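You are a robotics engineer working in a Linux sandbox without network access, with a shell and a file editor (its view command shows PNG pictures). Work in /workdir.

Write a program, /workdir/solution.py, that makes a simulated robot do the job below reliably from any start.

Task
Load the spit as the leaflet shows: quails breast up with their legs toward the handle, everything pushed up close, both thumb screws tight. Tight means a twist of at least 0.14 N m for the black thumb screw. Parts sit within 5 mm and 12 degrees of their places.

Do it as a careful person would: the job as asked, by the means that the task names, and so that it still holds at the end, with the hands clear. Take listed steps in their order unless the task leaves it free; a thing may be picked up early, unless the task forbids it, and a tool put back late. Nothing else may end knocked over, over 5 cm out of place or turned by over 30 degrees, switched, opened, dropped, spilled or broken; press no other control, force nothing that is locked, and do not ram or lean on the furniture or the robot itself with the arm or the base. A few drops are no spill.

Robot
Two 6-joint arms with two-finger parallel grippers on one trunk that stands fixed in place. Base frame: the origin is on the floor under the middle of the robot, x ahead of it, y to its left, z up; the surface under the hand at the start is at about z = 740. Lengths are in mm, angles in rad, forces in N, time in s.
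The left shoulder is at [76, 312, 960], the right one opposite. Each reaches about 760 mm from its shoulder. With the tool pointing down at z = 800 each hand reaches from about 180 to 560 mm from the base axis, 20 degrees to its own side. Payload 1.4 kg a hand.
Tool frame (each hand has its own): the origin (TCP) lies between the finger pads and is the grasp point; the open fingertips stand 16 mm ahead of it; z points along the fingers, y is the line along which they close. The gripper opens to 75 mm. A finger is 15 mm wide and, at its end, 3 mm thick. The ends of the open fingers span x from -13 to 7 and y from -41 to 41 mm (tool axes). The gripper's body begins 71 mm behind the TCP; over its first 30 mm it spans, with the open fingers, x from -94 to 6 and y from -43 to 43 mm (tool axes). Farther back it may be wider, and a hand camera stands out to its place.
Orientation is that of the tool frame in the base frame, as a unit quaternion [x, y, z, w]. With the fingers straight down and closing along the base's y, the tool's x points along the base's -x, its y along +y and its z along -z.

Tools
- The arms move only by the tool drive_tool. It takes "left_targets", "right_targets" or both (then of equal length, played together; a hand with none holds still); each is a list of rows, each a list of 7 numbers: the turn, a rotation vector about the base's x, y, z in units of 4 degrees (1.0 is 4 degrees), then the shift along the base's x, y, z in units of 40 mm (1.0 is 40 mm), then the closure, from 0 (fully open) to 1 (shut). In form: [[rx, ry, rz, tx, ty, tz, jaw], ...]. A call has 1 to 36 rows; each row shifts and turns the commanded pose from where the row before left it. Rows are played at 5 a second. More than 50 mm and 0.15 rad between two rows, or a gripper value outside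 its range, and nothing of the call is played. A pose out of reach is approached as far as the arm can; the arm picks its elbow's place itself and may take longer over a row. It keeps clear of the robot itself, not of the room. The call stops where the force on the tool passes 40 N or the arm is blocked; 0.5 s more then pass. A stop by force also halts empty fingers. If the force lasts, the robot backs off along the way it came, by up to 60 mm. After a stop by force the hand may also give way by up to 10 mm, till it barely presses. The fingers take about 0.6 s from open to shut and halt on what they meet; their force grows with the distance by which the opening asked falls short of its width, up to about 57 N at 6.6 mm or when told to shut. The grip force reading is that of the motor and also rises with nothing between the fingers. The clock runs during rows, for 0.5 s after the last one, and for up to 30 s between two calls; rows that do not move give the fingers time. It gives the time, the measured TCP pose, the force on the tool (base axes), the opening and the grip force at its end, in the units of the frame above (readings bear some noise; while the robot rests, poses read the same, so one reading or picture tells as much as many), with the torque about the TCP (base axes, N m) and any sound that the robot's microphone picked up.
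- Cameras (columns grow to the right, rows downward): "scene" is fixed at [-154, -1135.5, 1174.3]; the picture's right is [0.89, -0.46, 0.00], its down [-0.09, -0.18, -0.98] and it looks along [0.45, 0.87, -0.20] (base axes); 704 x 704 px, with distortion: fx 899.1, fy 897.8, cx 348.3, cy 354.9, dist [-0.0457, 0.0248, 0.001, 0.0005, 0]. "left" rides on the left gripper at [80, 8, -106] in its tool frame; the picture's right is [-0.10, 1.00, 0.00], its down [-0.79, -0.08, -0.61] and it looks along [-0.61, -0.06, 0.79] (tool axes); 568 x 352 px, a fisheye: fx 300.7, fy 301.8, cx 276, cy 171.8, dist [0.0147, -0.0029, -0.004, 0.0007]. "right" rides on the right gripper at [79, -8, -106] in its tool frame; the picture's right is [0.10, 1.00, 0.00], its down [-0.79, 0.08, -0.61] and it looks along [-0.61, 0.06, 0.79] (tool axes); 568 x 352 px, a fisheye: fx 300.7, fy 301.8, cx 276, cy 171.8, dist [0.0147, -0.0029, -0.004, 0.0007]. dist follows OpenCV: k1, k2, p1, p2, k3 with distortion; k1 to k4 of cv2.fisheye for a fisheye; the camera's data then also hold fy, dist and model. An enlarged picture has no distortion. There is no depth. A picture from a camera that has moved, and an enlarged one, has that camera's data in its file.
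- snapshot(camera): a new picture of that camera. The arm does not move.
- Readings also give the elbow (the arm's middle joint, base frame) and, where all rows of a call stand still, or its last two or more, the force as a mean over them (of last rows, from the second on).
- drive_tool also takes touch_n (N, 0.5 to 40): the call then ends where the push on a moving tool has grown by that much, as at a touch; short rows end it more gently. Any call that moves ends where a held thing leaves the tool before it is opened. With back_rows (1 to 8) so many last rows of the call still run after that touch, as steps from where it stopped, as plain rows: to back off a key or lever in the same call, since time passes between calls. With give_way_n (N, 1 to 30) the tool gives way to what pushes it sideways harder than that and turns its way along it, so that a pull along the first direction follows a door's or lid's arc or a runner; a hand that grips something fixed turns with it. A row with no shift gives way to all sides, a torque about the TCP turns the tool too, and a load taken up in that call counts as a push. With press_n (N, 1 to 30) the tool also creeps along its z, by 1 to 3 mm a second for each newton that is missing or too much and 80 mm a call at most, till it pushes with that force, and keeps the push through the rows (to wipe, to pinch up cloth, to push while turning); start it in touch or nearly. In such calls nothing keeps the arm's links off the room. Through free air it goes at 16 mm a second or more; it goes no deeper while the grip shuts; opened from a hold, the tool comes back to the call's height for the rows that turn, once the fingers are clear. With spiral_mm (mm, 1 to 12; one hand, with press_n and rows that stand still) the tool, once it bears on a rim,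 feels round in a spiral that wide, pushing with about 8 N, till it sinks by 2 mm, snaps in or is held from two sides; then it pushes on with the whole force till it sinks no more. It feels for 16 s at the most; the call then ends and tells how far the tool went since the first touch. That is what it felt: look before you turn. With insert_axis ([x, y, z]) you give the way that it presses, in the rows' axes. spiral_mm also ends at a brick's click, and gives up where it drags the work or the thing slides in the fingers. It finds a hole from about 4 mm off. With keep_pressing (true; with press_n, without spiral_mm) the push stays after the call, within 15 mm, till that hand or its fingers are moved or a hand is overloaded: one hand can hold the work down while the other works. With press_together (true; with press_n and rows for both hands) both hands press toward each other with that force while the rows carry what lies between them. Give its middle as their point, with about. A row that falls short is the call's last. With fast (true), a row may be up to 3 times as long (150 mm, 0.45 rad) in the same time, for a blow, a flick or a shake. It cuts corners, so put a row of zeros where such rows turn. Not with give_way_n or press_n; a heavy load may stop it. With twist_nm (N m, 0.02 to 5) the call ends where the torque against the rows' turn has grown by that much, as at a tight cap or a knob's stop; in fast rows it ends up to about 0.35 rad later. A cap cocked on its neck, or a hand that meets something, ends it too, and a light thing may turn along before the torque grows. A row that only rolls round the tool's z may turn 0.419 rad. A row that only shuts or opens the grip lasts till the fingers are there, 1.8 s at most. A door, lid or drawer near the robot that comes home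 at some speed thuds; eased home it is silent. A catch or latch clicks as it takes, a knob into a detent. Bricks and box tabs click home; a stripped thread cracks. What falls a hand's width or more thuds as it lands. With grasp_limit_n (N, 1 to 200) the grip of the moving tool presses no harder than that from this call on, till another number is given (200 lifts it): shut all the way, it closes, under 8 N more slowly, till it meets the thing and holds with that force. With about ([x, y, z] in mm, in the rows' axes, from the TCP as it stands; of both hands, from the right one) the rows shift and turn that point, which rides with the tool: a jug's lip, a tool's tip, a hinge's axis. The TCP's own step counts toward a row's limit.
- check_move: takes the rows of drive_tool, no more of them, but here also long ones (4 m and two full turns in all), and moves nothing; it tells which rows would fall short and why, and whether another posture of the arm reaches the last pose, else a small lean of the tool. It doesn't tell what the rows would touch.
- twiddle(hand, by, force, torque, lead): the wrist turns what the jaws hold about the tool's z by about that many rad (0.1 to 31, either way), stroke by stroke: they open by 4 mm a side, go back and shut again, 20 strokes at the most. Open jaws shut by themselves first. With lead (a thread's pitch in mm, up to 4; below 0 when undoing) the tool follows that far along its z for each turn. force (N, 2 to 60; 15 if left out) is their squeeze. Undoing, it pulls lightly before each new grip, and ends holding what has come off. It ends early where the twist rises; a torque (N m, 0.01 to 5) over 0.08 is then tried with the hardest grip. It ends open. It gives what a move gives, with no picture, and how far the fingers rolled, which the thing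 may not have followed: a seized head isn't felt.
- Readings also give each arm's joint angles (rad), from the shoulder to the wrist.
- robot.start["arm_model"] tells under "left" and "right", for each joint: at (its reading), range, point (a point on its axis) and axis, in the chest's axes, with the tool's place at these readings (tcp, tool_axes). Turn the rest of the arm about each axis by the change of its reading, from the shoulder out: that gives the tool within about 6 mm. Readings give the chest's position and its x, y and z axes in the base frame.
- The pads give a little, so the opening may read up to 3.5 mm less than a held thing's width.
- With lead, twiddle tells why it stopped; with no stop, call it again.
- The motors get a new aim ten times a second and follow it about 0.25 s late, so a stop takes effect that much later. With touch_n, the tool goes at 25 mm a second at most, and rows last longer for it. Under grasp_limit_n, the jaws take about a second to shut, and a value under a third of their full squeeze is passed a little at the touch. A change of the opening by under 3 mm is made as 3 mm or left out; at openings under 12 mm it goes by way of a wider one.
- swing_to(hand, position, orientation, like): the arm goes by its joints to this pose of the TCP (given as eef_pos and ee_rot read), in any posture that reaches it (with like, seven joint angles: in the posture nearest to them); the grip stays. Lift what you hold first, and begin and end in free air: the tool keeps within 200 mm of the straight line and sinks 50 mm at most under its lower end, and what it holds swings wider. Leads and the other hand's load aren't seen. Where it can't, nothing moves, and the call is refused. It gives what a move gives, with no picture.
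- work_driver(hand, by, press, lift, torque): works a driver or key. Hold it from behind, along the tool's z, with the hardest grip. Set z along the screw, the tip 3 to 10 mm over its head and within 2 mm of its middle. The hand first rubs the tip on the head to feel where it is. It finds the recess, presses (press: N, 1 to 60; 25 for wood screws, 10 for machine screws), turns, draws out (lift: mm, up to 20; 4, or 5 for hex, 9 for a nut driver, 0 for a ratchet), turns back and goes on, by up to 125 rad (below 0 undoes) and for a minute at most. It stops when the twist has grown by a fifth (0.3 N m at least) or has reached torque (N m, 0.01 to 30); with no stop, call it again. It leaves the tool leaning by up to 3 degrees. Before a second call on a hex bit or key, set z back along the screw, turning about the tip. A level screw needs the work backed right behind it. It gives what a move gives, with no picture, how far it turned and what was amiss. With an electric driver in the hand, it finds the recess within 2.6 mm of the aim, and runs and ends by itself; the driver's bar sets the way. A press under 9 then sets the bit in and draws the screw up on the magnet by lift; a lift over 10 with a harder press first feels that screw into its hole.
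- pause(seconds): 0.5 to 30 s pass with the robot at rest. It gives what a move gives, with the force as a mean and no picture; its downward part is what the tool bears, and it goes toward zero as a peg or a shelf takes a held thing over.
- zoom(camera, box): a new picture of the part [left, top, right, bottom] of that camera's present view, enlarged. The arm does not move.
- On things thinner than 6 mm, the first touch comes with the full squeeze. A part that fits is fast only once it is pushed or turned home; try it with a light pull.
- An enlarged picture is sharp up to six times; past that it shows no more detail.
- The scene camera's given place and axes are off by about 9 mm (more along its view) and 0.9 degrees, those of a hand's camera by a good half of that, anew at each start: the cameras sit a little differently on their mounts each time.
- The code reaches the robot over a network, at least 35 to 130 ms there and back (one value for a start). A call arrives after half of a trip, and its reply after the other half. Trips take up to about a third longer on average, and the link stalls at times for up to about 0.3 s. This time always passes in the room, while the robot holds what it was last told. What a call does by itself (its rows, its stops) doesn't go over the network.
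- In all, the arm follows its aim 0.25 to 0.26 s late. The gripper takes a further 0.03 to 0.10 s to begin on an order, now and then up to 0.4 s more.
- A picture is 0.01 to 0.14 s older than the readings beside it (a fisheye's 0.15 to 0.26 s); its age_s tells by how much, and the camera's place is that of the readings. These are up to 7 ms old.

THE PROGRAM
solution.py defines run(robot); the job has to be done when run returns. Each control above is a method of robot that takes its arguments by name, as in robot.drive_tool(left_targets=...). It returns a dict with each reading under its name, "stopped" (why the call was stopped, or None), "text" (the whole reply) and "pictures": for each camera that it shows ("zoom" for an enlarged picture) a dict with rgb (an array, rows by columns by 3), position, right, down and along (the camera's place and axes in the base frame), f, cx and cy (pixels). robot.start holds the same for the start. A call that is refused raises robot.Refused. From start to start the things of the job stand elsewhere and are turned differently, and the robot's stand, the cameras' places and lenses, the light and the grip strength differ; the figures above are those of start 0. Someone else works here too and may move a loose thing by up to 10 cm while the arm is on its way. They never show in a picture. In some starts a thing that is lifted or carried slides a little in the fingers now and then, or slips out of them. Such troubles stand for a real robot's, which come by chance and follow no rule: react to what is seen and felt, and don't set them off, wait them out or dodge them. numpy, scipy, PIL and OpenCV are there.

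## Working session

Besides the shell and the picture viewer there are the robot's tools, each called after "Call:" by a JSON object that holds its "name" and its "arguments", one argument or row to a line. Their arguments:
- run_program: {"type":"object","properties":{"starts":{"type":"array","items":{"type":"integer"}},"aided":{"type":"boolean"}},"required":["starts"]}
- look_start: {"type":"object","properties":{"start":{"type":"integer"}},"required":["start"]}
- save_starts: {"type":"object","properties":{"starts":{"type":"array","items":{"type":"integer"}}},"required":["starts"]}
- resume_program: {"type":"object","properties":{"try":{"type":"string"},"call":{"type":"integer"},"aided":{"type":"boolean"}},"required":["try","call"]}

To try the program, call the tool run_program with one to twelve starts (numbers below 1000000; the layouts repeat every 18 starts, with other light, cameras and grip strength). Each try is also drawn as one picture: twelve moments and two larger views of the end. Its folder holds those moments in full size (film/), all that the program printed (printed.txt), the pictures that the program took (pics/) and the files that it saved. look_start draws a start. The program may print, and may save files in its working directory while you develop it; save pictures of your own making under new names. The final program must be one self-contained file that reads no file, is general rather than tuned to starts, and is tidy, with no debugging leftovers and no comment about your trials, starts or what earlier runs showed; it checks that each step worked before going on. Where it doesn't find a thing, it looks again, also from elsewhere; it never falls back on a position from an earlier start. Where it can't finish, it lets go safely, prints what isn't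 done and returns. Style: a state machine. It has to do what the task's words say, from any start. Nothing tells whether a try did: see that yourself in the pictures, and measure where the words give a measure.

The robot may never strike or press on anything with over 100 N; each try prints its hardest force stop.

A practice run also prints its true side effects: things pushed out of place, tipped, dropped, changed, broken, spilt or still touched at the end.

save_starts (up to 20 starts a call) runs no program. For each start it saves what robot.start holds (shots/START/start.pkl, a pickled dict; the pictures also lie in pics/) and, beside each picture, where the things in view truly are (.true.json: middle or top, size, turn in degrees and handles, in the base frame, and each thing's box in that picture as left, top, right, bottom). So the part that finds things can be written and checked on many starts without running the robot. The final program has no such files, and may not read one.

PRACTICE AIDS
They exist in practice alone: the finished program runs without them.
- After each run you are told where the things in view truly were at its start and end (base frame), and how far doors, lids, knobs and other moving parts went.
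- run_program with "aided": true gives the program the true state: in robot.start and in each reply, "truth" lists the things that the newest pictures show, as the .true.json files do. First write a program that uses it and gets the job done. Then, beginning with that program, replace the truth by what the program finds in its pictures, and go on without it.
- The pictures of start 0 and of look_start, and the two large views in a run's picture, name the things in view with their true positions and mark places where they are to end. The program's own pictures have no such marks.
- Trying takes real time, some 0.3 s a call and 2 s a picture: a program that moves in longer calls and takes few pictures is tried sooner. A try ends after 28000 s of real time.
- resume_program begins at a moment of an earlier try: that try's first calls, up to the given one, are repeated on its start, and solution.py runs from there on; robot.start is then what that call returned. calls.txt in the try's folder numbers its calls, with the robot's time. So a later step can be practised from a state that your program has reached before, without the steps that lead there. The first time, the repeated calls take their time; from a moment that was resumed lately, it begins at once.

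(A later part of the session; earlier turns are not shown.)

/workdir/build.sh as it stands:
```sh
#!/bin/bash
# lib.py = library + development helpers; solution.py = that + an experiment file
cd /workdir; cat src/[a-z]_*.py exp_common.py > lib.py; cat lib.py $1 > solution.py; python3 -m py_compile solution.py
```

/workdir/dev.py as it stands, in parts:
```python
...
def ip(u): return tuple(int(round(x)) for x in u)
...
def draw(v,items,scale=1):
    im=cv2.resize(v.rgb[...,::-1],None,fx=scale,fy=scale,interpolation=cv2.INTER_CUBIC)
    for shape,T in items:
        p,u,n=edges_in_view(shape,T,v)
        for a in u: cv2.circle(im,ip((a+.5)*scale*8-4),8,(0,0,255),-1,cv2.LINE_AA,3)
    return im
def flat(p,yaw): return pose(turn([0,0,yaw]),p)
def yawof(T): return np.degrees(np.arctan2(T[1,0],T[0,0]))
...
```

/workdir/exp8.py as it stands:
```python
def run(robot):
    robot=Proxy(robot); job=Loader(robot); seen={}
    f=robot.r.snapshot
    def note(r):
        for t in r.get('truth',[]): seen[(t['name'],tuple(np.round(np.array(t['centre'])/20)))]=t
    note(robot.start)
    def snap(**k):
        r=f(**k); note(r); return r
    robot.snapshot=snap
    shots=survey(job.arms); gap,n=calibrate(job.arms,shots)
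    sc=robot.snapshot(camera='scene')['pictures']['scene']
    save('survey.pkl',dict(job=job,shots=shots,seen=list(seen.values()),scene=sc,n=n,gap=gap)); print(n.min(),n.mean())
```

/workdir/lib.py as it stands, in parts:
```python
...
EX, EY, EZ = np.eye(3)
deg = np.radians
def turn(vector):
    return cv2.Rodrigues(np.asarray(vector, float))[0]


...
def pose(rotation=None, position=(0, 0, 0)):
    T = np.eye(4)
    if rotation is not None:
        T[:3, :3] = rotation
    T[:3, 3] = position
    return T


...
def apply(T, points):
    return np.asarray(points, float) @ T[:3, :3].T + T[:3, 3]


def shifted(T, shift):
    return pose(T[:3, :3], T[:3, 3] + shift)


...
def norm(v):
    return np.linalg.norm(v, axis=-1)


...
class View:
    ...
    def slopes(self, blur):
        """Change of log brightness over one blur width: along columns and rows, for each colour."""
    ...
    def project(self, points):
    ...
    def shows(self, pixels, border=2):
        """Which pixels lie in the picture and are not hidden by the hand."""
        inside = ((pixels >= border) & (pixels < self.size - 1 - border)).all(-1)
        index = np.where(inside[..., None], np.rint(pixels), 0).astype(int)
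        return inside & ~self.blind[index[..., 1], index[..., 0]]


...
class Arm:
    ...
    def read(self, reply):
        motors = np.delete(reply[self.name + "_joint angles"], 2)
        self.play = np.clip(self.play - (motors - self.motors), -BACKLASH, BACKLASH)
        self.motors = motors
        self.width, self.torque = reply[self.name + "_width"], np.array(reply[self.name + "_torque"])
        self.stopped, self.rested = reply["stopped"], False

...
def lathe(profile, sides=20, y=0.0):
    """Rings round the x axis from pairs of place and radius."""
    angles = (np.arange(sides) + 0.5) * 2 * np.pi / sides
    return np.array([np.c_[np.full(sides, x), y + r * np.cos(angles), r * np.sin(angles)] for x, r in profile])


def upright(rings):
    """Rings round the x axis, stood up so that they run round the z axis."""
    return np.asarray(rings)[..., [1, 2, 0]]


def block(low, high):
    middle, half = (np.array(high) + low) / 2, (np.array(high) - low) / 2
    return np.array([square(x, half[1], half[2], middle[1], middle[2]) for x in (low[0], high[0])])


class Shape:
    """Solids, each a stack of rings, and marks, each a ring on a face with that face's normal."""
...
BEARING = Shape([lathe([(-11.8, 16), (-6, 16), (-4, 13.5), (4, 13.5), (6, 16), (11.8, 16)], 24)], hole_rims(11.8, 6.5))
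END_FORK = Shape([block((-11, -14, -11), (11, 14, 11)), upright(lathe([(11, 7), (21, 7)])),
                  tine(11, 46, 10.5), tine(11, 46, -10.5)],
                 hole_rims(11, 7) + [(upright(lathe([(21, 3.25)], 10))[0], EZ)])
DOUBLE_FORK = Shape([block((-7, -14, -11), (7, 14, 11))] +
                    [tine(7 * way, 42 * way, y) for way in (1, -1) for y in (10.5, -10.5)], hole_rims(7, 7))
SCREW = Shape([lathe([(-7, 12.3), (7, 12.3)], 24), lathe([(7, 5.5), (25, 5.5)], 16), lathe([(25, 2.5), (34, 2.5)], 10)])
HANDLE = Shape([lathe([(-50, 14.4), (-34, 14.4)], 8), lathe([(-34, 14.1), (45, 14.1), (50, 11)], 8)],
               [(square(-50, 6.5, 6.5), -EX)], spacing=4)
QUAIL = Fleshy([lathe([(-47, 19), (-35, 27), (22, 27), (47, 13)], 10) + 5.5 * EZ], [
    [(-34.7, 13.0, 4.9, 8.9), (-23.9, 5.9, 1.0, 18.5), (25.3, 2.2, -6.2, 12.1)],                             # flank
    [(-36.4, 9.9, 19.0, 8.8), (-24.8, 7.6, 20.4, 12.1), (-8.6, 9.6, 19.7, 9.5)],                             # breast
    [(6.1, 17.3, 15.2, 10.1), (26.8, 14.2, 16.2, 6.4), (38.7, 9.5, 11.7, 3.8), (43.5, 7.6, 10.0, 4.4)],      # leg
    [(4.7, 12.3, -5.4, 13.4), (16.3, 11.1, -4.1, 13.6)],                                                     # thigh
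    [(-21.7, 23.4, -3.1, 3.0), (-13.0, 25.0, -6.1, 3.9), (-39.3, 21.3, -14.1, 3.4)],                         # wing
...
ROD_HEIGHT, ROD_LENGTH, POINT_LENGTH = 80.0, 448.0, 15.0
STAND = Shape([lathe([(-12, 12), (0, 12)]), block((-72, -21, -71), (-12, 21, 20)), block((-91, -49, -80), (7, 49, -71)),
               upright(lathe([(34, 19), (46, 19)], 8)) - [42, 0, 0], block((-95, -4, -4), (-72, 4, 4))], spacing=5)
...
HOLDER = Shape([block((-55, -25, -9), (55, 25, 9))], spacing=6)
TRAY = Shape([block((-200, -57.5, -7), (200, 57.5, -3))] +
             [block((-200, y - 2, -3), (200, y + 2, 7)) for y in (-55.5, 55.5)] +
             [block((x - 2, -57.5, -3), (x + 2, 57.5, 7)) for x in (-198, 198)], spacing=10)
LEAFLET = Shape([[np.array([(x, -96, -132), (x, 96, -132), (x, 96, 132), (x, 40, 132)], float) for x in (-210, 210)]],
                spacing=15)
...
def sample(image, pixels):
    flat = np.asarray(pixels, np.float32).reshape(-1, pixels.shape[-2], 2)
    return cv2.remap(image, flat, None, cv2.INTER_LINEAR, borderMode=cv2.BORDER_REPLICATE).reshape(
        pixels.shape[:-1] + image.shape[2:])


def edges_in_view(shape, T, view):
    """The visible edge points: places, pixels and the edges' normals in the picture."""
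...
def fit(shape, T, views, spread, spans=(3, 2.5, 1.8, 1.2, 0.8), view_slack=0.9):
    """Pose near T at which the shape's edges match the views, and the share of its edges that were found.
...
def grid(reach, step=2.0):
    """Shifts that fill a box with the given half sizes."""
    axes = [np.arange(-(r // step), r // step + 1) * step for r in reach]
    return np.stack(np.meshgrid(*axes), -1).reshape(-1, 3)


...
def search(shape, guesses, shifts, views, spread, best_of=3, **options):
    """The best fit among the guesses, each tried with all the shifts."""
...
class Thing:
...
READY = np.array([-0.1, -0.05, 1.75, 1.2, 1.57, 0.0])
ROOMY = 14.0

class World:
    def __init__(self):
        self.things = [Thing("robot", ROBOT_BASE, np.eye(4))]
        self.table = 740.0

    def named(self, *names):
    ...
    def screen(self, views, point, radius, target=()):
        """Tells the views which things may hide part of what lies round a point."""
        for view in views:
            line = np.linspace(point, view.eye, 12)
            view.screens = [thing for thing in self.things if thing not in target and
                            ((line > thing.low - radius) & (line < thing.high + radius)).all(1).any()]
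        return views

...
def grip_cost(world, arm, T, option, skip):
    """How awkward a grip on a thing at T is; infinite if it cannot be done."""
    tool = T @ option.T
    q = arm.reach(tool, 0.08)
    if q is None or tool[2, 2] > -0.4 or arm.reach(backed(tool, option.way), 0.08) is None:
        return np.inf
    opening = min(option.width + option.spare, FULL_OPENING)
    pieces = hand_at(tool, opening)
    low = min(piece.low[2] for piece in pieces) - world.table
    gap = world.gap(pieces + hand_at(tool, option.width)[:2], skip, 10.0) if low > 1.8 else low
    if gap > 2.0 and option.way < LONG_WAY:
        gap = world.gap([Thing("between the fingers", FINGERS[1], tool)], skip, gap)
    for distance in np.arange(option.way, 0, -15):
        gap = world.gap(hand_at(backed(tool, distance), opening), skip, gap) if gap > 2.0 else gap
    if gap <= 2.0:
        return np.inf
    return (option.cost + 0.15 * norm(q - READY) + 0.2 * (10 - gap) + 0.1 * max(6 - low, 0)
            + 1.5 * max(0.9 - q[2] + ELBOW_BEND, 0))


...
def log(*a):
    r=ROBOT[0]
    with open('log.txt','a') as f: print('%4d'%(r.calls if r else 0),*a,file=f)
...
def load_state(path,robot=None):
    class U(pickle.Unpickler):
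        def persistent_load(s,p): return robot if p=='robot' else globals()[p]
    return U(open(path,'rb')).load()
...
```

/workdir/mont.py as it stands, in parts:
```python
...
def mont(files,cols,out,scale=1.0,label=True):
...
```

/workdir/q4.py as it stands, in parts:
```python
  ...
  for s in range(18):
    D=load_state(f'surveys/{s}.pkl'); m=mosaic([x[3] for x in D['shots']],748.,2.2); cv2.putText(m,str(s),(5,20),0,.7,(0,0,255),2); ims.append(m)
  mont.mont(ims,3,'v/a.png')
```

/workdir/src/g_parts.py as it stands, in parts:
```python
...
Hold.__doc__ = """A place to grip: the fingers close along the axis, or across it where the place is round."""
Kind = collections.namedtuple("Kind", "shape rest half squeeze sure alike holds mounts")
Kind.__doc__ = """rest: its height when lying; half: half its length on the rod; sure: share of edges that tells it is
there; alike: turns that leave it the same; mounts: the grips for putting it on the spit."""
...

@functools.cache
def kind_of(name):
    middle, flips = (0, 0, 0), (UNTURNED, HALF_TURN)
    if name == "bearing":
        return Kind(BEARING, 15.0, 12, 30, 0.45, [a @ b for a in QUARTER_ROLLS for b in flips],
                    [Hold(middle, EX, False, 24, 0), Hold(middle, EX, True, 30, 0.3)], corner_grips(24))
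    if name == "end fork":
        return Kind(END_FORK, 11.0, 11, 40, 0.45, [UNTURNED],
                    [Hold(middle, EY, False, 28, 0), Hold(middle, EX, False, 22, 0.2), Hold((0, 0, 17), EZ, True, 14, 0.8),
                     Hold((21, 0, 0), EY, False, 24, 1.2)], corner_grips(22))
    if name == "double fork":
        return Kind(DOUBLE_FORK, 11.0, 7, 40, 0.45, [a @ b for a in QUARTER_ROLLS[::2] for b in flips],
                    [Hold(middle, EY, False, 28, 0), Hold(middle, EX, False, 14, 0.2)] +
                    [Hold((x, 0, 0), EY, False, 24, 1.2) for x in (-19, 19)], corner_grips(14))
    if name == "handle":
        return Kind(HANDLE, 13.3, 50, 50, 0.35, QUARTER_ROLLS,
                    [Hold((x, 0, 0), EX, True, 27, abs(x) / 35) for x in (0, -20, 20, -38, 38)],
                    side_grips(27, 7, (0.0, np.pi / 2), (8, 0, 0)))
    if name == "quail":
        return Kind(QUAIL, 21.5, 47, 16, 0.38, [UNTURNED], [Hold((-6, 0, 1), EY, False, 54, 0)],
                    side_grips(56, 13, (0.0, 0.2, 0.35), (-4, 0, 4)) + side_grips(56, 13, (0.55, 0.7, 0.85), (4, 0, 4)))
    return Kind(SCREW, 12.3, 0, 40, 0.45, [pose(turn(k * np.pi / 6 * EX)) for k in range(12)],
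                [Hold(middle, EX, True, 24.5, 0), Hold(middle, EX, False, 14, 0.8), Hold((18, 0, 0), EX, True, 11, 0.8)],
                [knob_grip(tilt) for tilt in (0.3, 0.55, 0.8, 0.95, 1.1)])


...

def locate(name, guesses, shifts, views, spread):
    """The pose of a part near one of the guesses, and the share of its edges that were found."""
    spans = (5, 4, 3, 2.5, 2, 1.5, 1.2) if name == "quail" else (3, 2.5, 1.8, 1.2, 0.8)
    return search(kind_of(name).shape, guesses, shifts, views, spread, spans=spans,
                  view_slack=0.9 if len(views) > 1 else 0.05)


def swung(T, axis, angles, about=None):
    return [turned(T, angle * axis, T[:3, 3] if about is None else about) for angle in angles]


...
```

View /workdir/v/a.png

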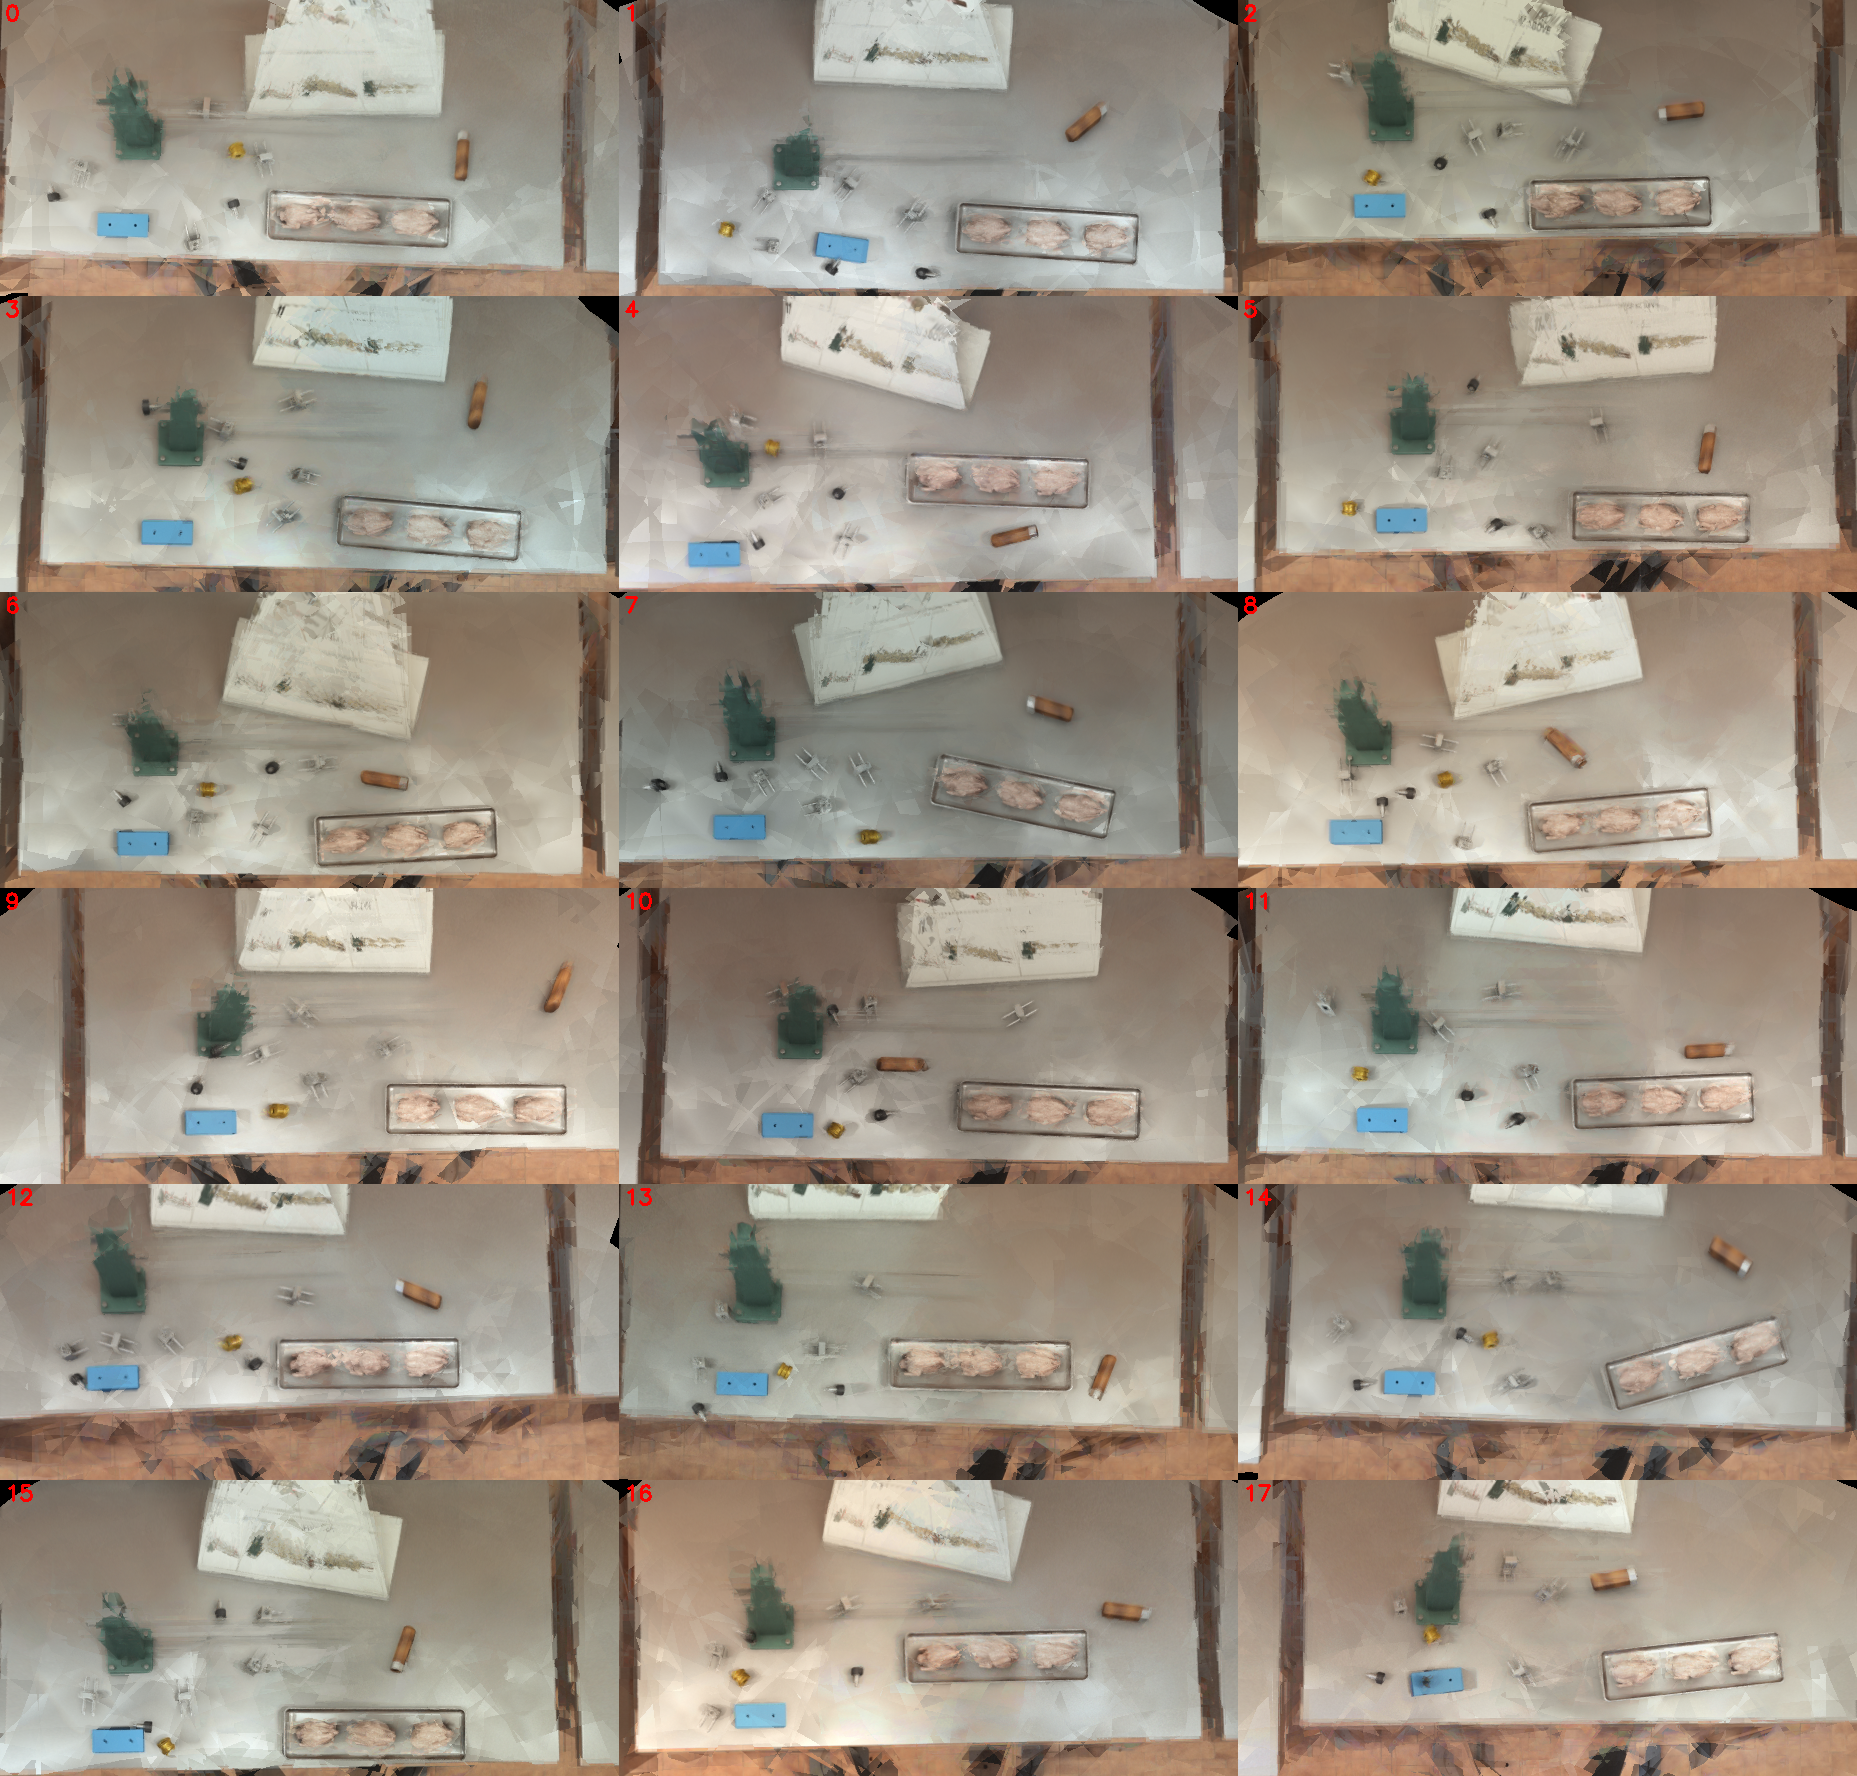

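```bash
cd /workdir && cat > src/j_scan.py <<'E'


# ---------------------------------------------------------------------------
# Finding things: a map of the table made from many wide views
# ---------------------------------------------------------------------------
class Map:
    """The table from above. tint: brightness, red against green and green against blue, all against the table's."""
    STEP, CORNER, SIZE = 2.0, np.array([180.0, -720.0]), (350, 720)

    def __init__(self, views, z):
        self.places = self.CORNER + self.STEP * np.stack(np.indices(self.SIZE), -1)
        points = np.concatenate([self.places, np.full(self.SIZE + (1,), z)], -1)
        layers = []
        for view in views:
            pixels = view.project(points)
            edges = norm(view.slopes(1.0))
            edges = cv2.GaussianBlur(np.clip(edges - 2.5 * np.median(edges), 0, 0.08), (0, 0), 2.5)
            layer = sample(np.dstack([np.log(view.rgb.astype(np.float32) + 25), edges]), pixels)
            layer[~view.shows(pixels) | (norm(points - view.eye) > 600)] = 99
            layers.append(layer)
        layers = np.sort(layers, axis=0)
        count = (layers[..., :1] < 99).sum(0, keepdims=True)
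        self.known = count[0, ..., 0] >= 2
        middle = np.take_along_axis(layers, np.maximum(count - 1, 0) // 2, 0)[0]
        self.edges = middle[..., 3] * self.known
        colour = middle[..., :3] - np.median(middle[90:210, 110:-110, :3][self.known[90:210, 110:-110]], axis=0)
        self.tint = colour @ np.array([[1 / 3, 1, 0], [1 / 3, -1, 1], [1 / 3, 0, -1]]) * self.known[..., None]
E
./build.sh exp8.py; cat > q5.py <<'E'
from dev import *
import collections
R=collections.defaultdict(list); ims=[]
for s in range(18):
    D=load_state(f'surveys/{s}.pkl'); t0=time.time(); M=Map([x[3] for x in D['shots']],750.); dt=time.time()-t0
    pickle.dump((M.__dict__,D['seen']),open(f'surveys/map{s}.pkl','wb'))
    at=lambda p,r:np.median(M.tint[norm(M.places-p[:2])<r],0)
    for t in D['seen']:
        R[t['name']].append(at(np.array(t['centre']),8 if 'black' in t['name'] else 12))
    h=[t for t in D['seen'] if 'holder' in t['name']][0]; c={1:[490,140,819],17:[590,190,819]}.get(s,np.array(h['centre'])+[200,-75,70])
    R['stand'].append(at(np.array(c)+[0,42,0],25)); R['leaf'].append(at(np.array([865,c[1]-330]),20)); R['floor'].append(at(np.array([195,450]),20)); R['back'].append(at(np.array([800,500]),20));R['front'].append(at(np.array([c[0]-250,-560]),20))
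    if s in(3,10,12,17): ims.append(np.hstack([np.clip(M.edges*6000,0,255)[::-1,::-1,None].repeat(3,2),np.clip(128+M.tint*[120,400,300],0,255)[::-1,::-1]]).astype(np.uint8))
np.set_printoptions(precision=2)
for k,v in R.items(): v=np.array(v); print(k,np.median(v,0),np.percentile(v,7,0),np.percentile(v,93,0))
print(dt); cv2.imwrite('v/a.png',np.vstack(ims))
E
python3 q5.py
```

```text
brass spit bearing [-0.33  0.16  0.5 ] [-0.47 -0.02 -0.  ] [0.01 0.19 0.64]
end fork [-0.09 -0.    0.  ] [-0.24 -0.03 -0.02] [0.09 0.04 0.03]
raw quail [0.11 0.09 0.03] [-0.02  0.03  0.01] [0.18 0.12 0.05]
double fork [-0.04 -0.01  0.  ] [-0.24 -0.03 -0.02] [0.08 0.04 0.04]
wooden spit handle [-0.34  0.25  0.2 ] [-0.41  0.19  0.13] [-0.27  0.29  0.26]
black thumb screw [-0.12 -0.   -0.01] [-0.7  -0.04 -0.05] [0.12 0.05 0.03]
thumb screw holder [-0.   -0.43 -0.25] [-0.08 -0.48 -0.27] [ 0.02 -0.36 -0.21]
steel quail tray [0.1  0.08 0.03] [0.03 0.05 0.02] [0.19 0.12 0.05]
leaflet [nan nan nan] [nan nan nan] [nan nan nan]
stand [-0.69 -0.21  0.02] [-0.73 -0.25 -0.  ] [-0.6  -0.18  0.05]
leaf [ 0.24 -0.03 -0.01] [-0.2  -0.07 -0.03] [ 0.29 -0.01  0.02]
floor [-0.13  0.23  0.16] [-0.2   0.2   0.14] [-0.08  0.25  0.17]
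back [-0.25  0.09  0.05] [-0.31  0.05  0.02] [-0.2   0.11  0.07]
front [ 0.08  0.01 -0.  ] [-0.37 -0.05 -0.03] [0.26 0.19 0.11]
2.964613914489746
numpy/_core/fromnumeric.py:3860: RuntimeWarning: Mean of empty slice.
  return _methods._mean(a, axis=axis, dtype=dtype,
numpy/_core/_methods.py:136: RuntimeWarning: invalid value encountered in divide
  ret = um.true_divide(
```

View /workdir/v/a.png

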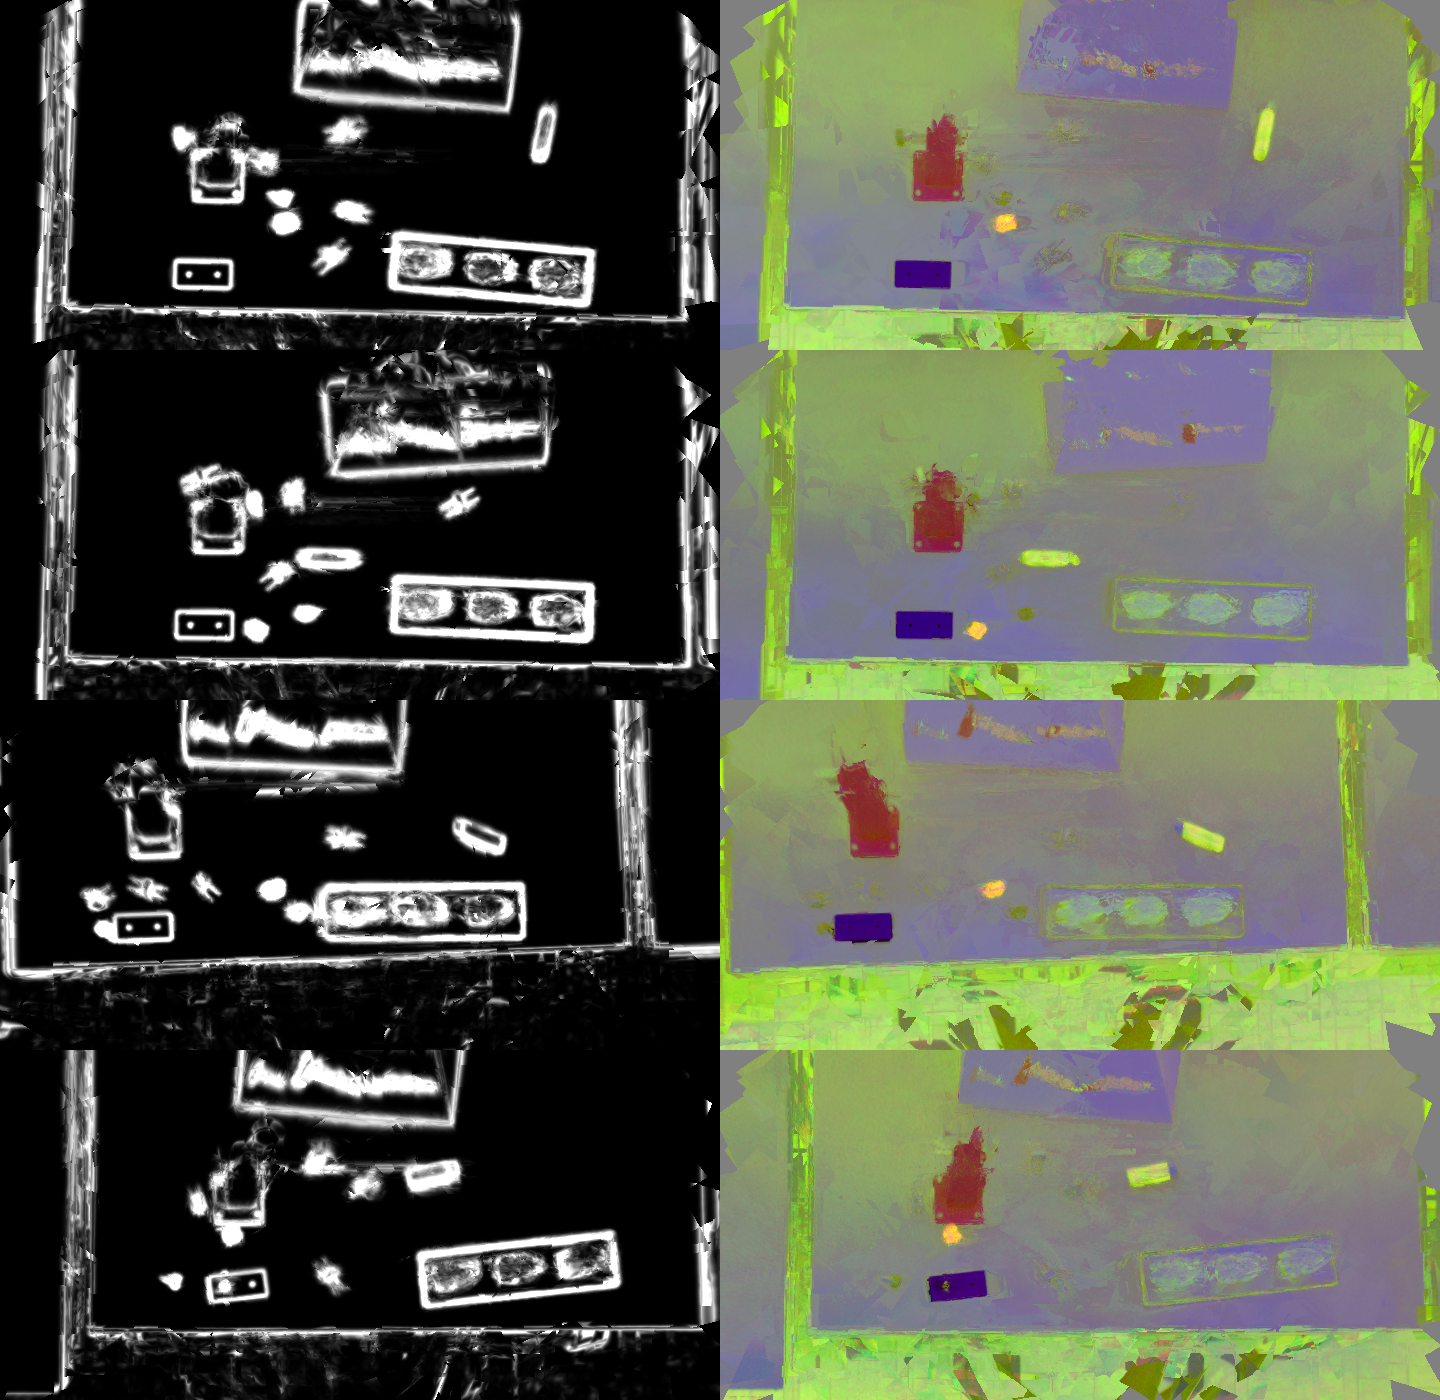

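```bash
cd /workdir && cat > src/j_scan.py <<'E'


# ---------------------------------------------------------------------------
# Finding things: a map of the table made from many wide views
# ---------------------------------------------------------------------------
class Map:
    """The table from above. tint: brightness, red against green and green against blue, all against the table's."""
    STEP, CORNER, SIZE = 2.0, np.array([180.0, -720.0]), (350, 720)

    def __init__(self, views):
        self.views = views
        self.places = self.CORNER + self.STEP * np.stack(np.indices(self.SIZE), -1)
        points = np.dstack([self.places, np.full(self.SIZE, TABLE + 12)])
        layers = []
        for view in views:
            pixels = view.project(points)
            edges = norm(view.slopes(1.0))
            edges = cv2.GaussianBlur(np.clip(edges - 2.5 * np.median(edges), 0, 0.08), (0, 0), 2.5)
            layer = sample(np.dstack([np.log(view.rgb.astype(np.float32) + 25), edges]), pixels)
            layer[~view.shows(pixels) | (norm(points - view.eye) > 600)] = 99
            layers.append(layer)
        layers = np.sort(layers, axis=0)
        count = (layers[..., :1] < 99).sum(0, keepdims=True)
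        known = count[0, ..., 0] >= 2
        middle = np.take_along_axis(layers, np.maximum(count - 1, 0) // 2, 0)[0]
        colour = middle[..., :3] - np.median(middle[90:210, 110:-110, :3][known[90:210, 110:-110]], axis=0)
        self.tint = colour @ np.array([[1 / 3, 1, 0], [1 / 3, -1, 1], [1 / 3, 0, -1]]) * known[..., None]
        self.edges = np.minimum(middle[..., 3] / 0.04, 1) * known
        plain = known & (self.edges < 0.2) & (self.tint[..., 1:].sum(-1) < 0.27) & (self.tint[..., 0] > -0.55)
        labels = cv2.connectedComponents(cv2.erode(plain.astype(np.uint8), np.ones((7, 7), np.uint8)))[1]
        top = labels == np.bincount(labels[labels > 0]).argmax()
        self.border = cv2.convexHull(self.places[top].astype(np.float32))
        self.open = self.footprint([self.border[:, 0]], 14)

    def footprint(self, outlines, grow=0.0, corner=CORNER, size=SIZE):
        mask = np.zeros(size, np.uint8)
        for outline in outlines:
            hull = cv2.convexHull(np.rint((outline[:, 1::-1] - corner[::-1]) / self.STEP).astype(np.int32))
            cv2.fillConvexPoly(mask, hull, 1)
            cv2.polylines(mask, [hull], True, 1, 1 + int(2 * grow / self.STEP))
        return mask.astype(np.float32)

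    def likeness(self, tint, spread):
        return np.exp(-0.5 * norm((self.tint - tint) / spread) ** 2)

    def strike_out(self, thing, grow):
        self.open *= 1 - self.footprint([apply(thing.T, piece) for piece in thing.shape.pieces], grow)

    def spots(self, score, pieces, yaws, contrast=1.0):
        """Yields level poses at which the pieces cover much of a score and their surroundings little, best first."""
        half = int((max(norm(piece[:, :2]).max() for piece in pieces) + 14) / self.STEP)
        window = np.full(2, -half * self.STEP), (2 * half + 1,) * 2
        responses = []
        for yaw in yaws:
            inner, outer = (self.footprint([piece @ turn(yaw * EZ).T for piece in pieces], grow, *window) for grow in (0, 12))
            kernel = inner / inner.sum() - contrast * (outer - inner) / (outer - inner).sum()
            responses.append(cv2.filter2D(score.astype(np.float32), -1, kernel, borderType=cv2.BORDER_CONSTANT))
        best, which = np.max(responses, 0), np.argmax(responses, 0)
        while (best * self.open).max() > 0.08:
            peak = np.unravel_index((best * self.open).argmax(), self.SIZE)
            best[norm(self.places - self.places[peak]) < 22] = 0
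            yield pose(turn(yaws[which[peak]] * EZ), np.r_[self.places[peak], TABLE])

    def views_at(self, point, count):
        """The nearest views that show a point."""
        return sorted((view for view in self.views if view.shows(view.project(point[None]), 12)[0]),
                      key=lambda view: norm(view.eye - point))[:count]


TINTS = {"stand": ((-0.69, -0.21, 0.02), (0.25, 0.08, 0.08)), "holder": ((0, -0.43, -0.25), (0.3, 0.15, 0.12)),
         "leaflet": ((0.27, -0.03, -0.01), (0.2, 0.06, 0.06)), "bearing": ((-0.3, 0.16, 0.56), (0.35, 0.12, 0.2)),
         "handle": ((-0.34, 0.26, 0.21), (0.25, 0.09, 0.09)), "quail": ((0.1, 0.1, 0.035), (0.2, 0.035, 0.04)),
         "screw": ((-1.0, 0, 0), (0.35, 0.09, 0.09))}
HALF_CIRCLE = np.arange(60) * np.pi / 60
TO_THE_RIGHT = np.arange(-10, 11) * 0.05 - np.pi / 2


def find_furniture(chart, name):
    """Pose of a thing that is not to be moved, or None."""
    shape, height, pieces, yaws = {"stand": (STAND, ROD_HEIGHT, STAND.pieces[2:3], TO_THE_RIGHT[8:13]),
                                   "holder": (HOLDER, 9, HOLDER.pieces, HALF_CIRCLE),
                                   "tray": (TRAY, 7, TRAY.pieces[1:], HALF_CIRCLE),
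                                   "leaflet": (LEAFLET, 132, LEAFLET.pieces, TO_THE_RIGHT)}[name]
    score = chart.likeness(*TINTS[name]) if name in TINTS else chart.edges * chart.open
    for spot in chart.spots(score, pieces, yaws, 0.3 if name == "tray" else 1.0):
        views = chart.views_at(spot[:3, 3], 36 if name in ("tray", "leaflet") else 10)
        return search(shape, swung(shifted(spot, height * EZ), EZ, (0, -0.03, 0.03)), grid([26, 12, 12]), views,
                      (0.02, 0.02, 0.05, 8, 8, 8), 1, spans=(6, 4, 3, 2))
    return None, 0.0


def find_part(chart, world, names, spot):
    """The best fit of one of the named kinds near a spot: share of edges found, name and pose."""
    views = world.screen(chart.views_at(spot[:3, 3] + 15 * EZ, 7), spot[:3, 3], 50)
    results = []
    for name in names:
        guesses = [pose(turn(yaw * EZ), spot[:3, 3]) @ rest for rest in kind_of(name).rests
                   for yaw in np.arange(24) * np.pi / 12]
        T, found = locate(name, guesses, grid([20 if "fork" in name else 12] * 2 + [12]), views, lying(name))
        results.append((found, name, T))
    return max(results, key=lambda result: result[0])
E
python3 - <<'E'
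import re
p='/workdir/src/g_parts.py'; s=open(p).read()
s=s.replace('"shape rest half squeeze','"shape rests half squeeze').replace('rest: its height when lying;','rests: its poses on a table, the usual one first;')
s=s.replace('Kind(BEARING, 15.0,','Kind(BEARING, [resting(15)],').replace('Kind(END_FORK, 11.0,','Kind(END_FORK, [resting(11)],').replace('Kind(DOUBLE_FORK, 11.0,','Kind(DOUBLE_FORK, [resting(11)],').replace('Kind(HANDLE, 13.3,','Kind(HANDLE, [resting(13.3)],').replace('Kind(QUAIL, 21.5,','Kind(QUAIL, [resting(21.5)],').replace('Kind(SCREW, 12.3,','Kind(SCREW, [resting(12.3), resting(13.8, 0.35 * EY), resting(34, np.pi / 2 * EY)],')
s=s.replace('''@functools.cache
def kind_of''','''def resting(height, vector=(0, 0, 0)):
    return pose(turn(vector), height * EZ)


@functools.cache
def kind_of''')
s=s.replace('''def locate(''','''def lying(name):
    """How far a part on the table may stray from a guess of its pose."""
    roll = {"screw": 0.01, "bearing": 0.2, "handle": 0.2}.get(name, 0.03)
    return roll, 0.1 if name == "screw" else 0.03, 0.1, 5, 5, 5


def locate(''')
open(p,'w').write(s)
for f in ('f_world','h_plans'):
    p='/workdir/src/%s.py'%f; s=open(p).read()
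    s=s.replace('        self.table = 740.0\n','').replace('self.table','TABLE').replace('world.table','TABLE').replace('ROOMY = 14.0','ROOMY, TABLE = 14.0, 740.0')
    open(p,'w').write(s)
E
./build.sh exp8.py; cat > q6.py <<'E'
from dev import *
ims=[]
for s in map(int,sys.argv[1:]):
    D=load_state(f'surveys/{s}.pkl'); t0=time.time(); M=Map([x[3] for x in D['shots']]); W=World(); o=[]
    im=np.clip(128+M.tint*[120,400,300],0,255).astype(np.uint8); im=(im*(.5+.5*M.open[...,None])).astype(np.uint8)
    for n,sh in(('stand',STAND),('holder',HOLDER),('leaflet',LEAFLET),('tray',TRAY)):
        T,f=find_furniture(M,n); o.append('%s %s %.0f %.2f'%(n[:2],T[:3,3].astype(int),yawof(T),f))
        for p in apply(T,sh.hull): cv2.circle(im,ip(((p[:2]-M.CORNER)/2)[::-1]),0,(255,255,255),-1)
        if n=='leaflet': M.strike_out(Thing('',sh,T),10)
    print(s,'%.0fs'%(time.time()-t0),*o); ims.append(im[::-1,::-1])
mont.mont(ims,3,'v/a.png',.8)
E
python3 q6.py $(seq 0 17)
```

```text
0 8s st [557 333 809] -89 0.41 ho [355 410 739] 89 0.93 le [766 -89 861] -89 0.17 tr [ 369 -110  749] 87 0.48
1 8s st [485 243 814] -90 0.54 ho [306 190 743] 81 0.91 le [772  38 866] -93 0.49 tr [ 339 -259  747] 86 0.56
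2 9s st [598 299 812] -93 0.43 ho [397 369 742] 91 0.92 le [783 112 865] -107 0.46 tr [ 402 -163  744] 90 0.48
3 9s st [529 238 815] -91 0.53 ho [330 313 746] 89 0.94 le [783 -96 867] -93 0.54 tr [ 340 -263  744] 84 0.51
4 10s st [485 403 812] -89 0.54 ho [283 471 743] 91 0.86 le [781 151 862] -92 0.20 tr [ 448 -153  737] 88 0.61
5 10s st [558 248 811] -90 0.53 ho [357 320 739] 90 0.94 le [ 781 -162  860] -88 0.38 tr [ 364 -250  748] 90 0.51
6 10s st [499 295 813] -89 0.53 ho [298 367 743] 90 0.92 le [722 -45 867] -102 0.22 tr [ 314 -215  746] 93 0.57
7 10s st [534 343 814] -90 0.47 ho [333 415 743] 90 0.91 le [776  55 863] -88 0.34 tr [ 404 -205  744] 78 0.57
8 10s st [524 350 815] -89 0.45 ho [323 419 745] 91 0.92 le [783   5 867] -90 0.26 tr [ 350 -160  743] 95 0.51
9 10s st [537 149 812] -88 0.45 ho [334 217 743] 91 0.93 le [772 -52 869] -91 0.38 tr [ 366 -365  748] 90 0.54
10 10s st [529 235 815] -90 0.46 ho [328 310 745] 89 0.94 le [ 807 -170  865] -85 0.30 tr [ 364 -266  747] 87 0.55
11 8s st [540 289 813] -91 0.46 ho [340 363 742] 89 0.94 le [836  -5 869] -98 0.48 tr [ 382 -255  738] 91 0.52
12 10s st [627 369 812] -87 0.50 ho [424 432 743] 92 0.89 le [826 144 862] -85 0.28 tr [ 458 -130  737] 90 0.61
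13 10s st [609 335 807] -92 0.43 ho [411 410 738] 88 0.85 le [ 408 -351  868] -89 0.21 tr [791 195 750] 98 0.21
14 9s st [610 224 809] -94 0.46 ho [414 303 738] 88 0.87 le [437 343 865] -92 0.27 tr [ 456 -322  737] 106 0.47
15 8s st [480 352 811] -89 0.51 ho [277 420 742] 91 0.87 le [782  12 860] -100 0.31 tr [ 294 -140  746] 90 0.56
16 8s st [534 300 814] -89 0.44 ho [332 369 742] 91 0.94 le [779   3 865] -103 0.49 tr [ 465 -151  739] 91 0.58
17 10s st [591 195 809] -89 0.54 ho [407 242 741] 97 0.92 le [810  27 860] -96 0.34 tr [ 438 -315  744] 96 0.60
```

View /workdir/v/a.png

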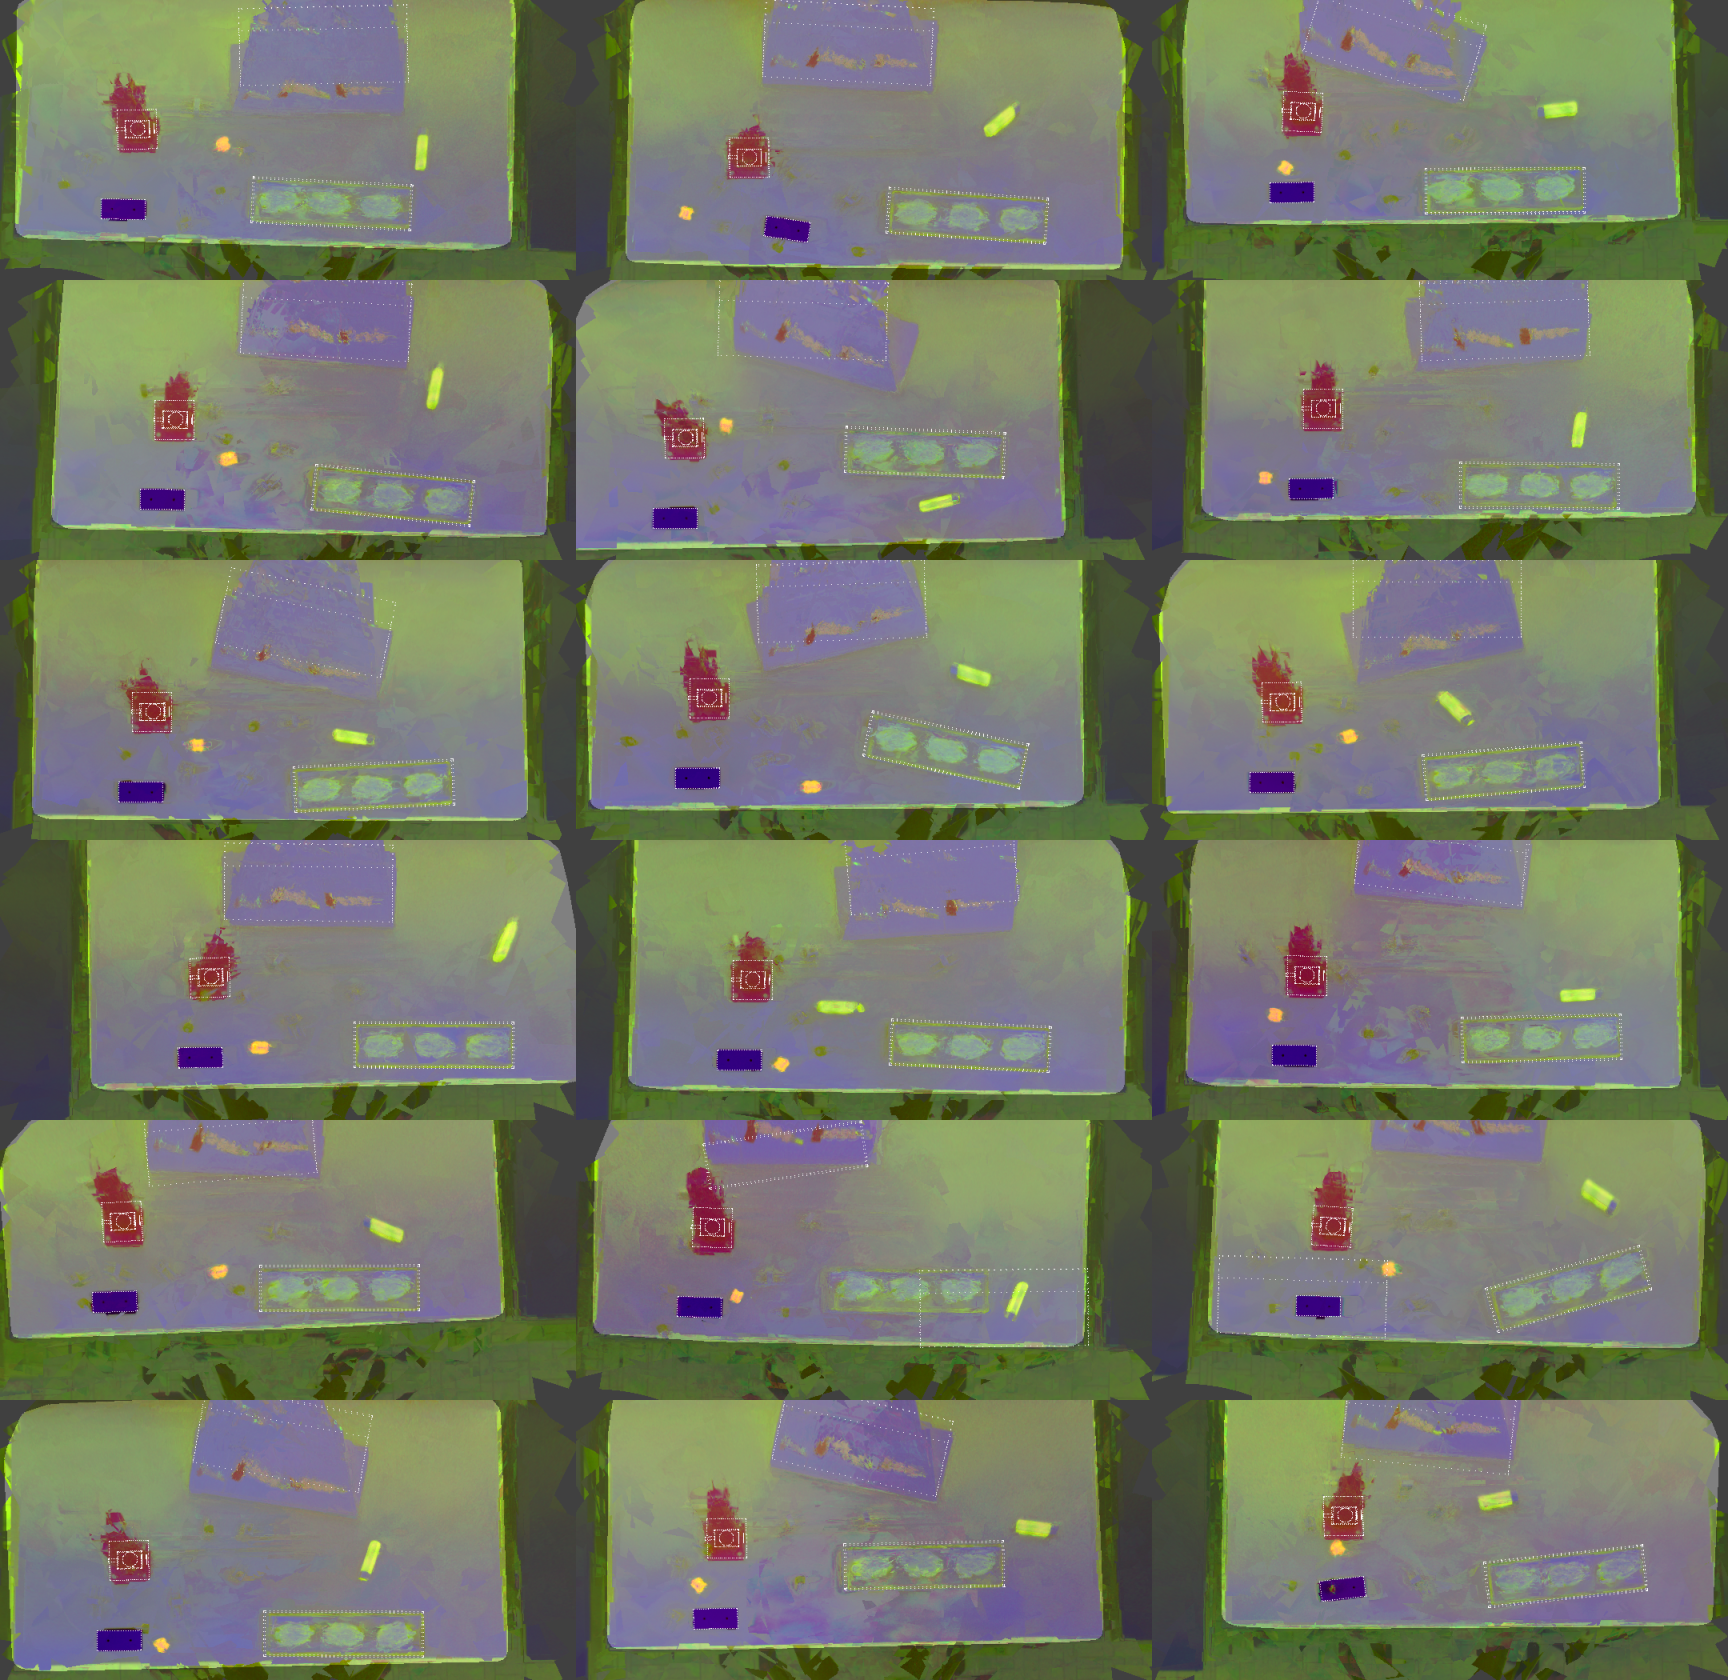

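```bash
cd /workdir && cat > q7.py <<'E'
from dev import *
D=load_state('v/survey_5357.pkl'); sv=D['sv']; T=D['rod']
def make(cr=12,cx=-12,bx=-72,by=21,bz=20,pz=-71,px0=-91,px1=7,py=49,k0=34,k1=46,kr=19,kx=-42,z0=-80):
    return Shape([lathe([(cx,cr),(0,cr)]),block((bx,-by,pz),(cx,by,bz)),block((px0,-py,z0),(px1,py,pz)),upright(lathe([(k0,kr),(k1,kr)],12))+[kx,0,0],block((-95,-4,-4),(bx,4,4))],spacing=5)
T,f=fit(STAND,T,sv,[.02,.02,.03,8,8,8]); print(f)
D2=load_state('surveys/16.pkl'); vs=[x[3] for x in D2['shots']]; L=flat([779,3,865],deg(-103))
vs=sorted(vs,key=lambda v:-len(edges_in_view(LEAFLET,L,v)[0]))
L,f=fit(LEAFLET,L,vs,(0.02, 0.02, 0.05, 8, 8, 8),spans=(6,4,3,2))
cv2.imwrite('v/a.png',np.vstack([np.hstack([cv2.resize(draw(v,[(STAND,T)]),(568,568)) for v in sv]),np.hstack([draw(v,[(LEAFLET,L)]) for v in vs[:6:2]])]))
E
python3 q7.py
```

```text
0.39502328984043383
```

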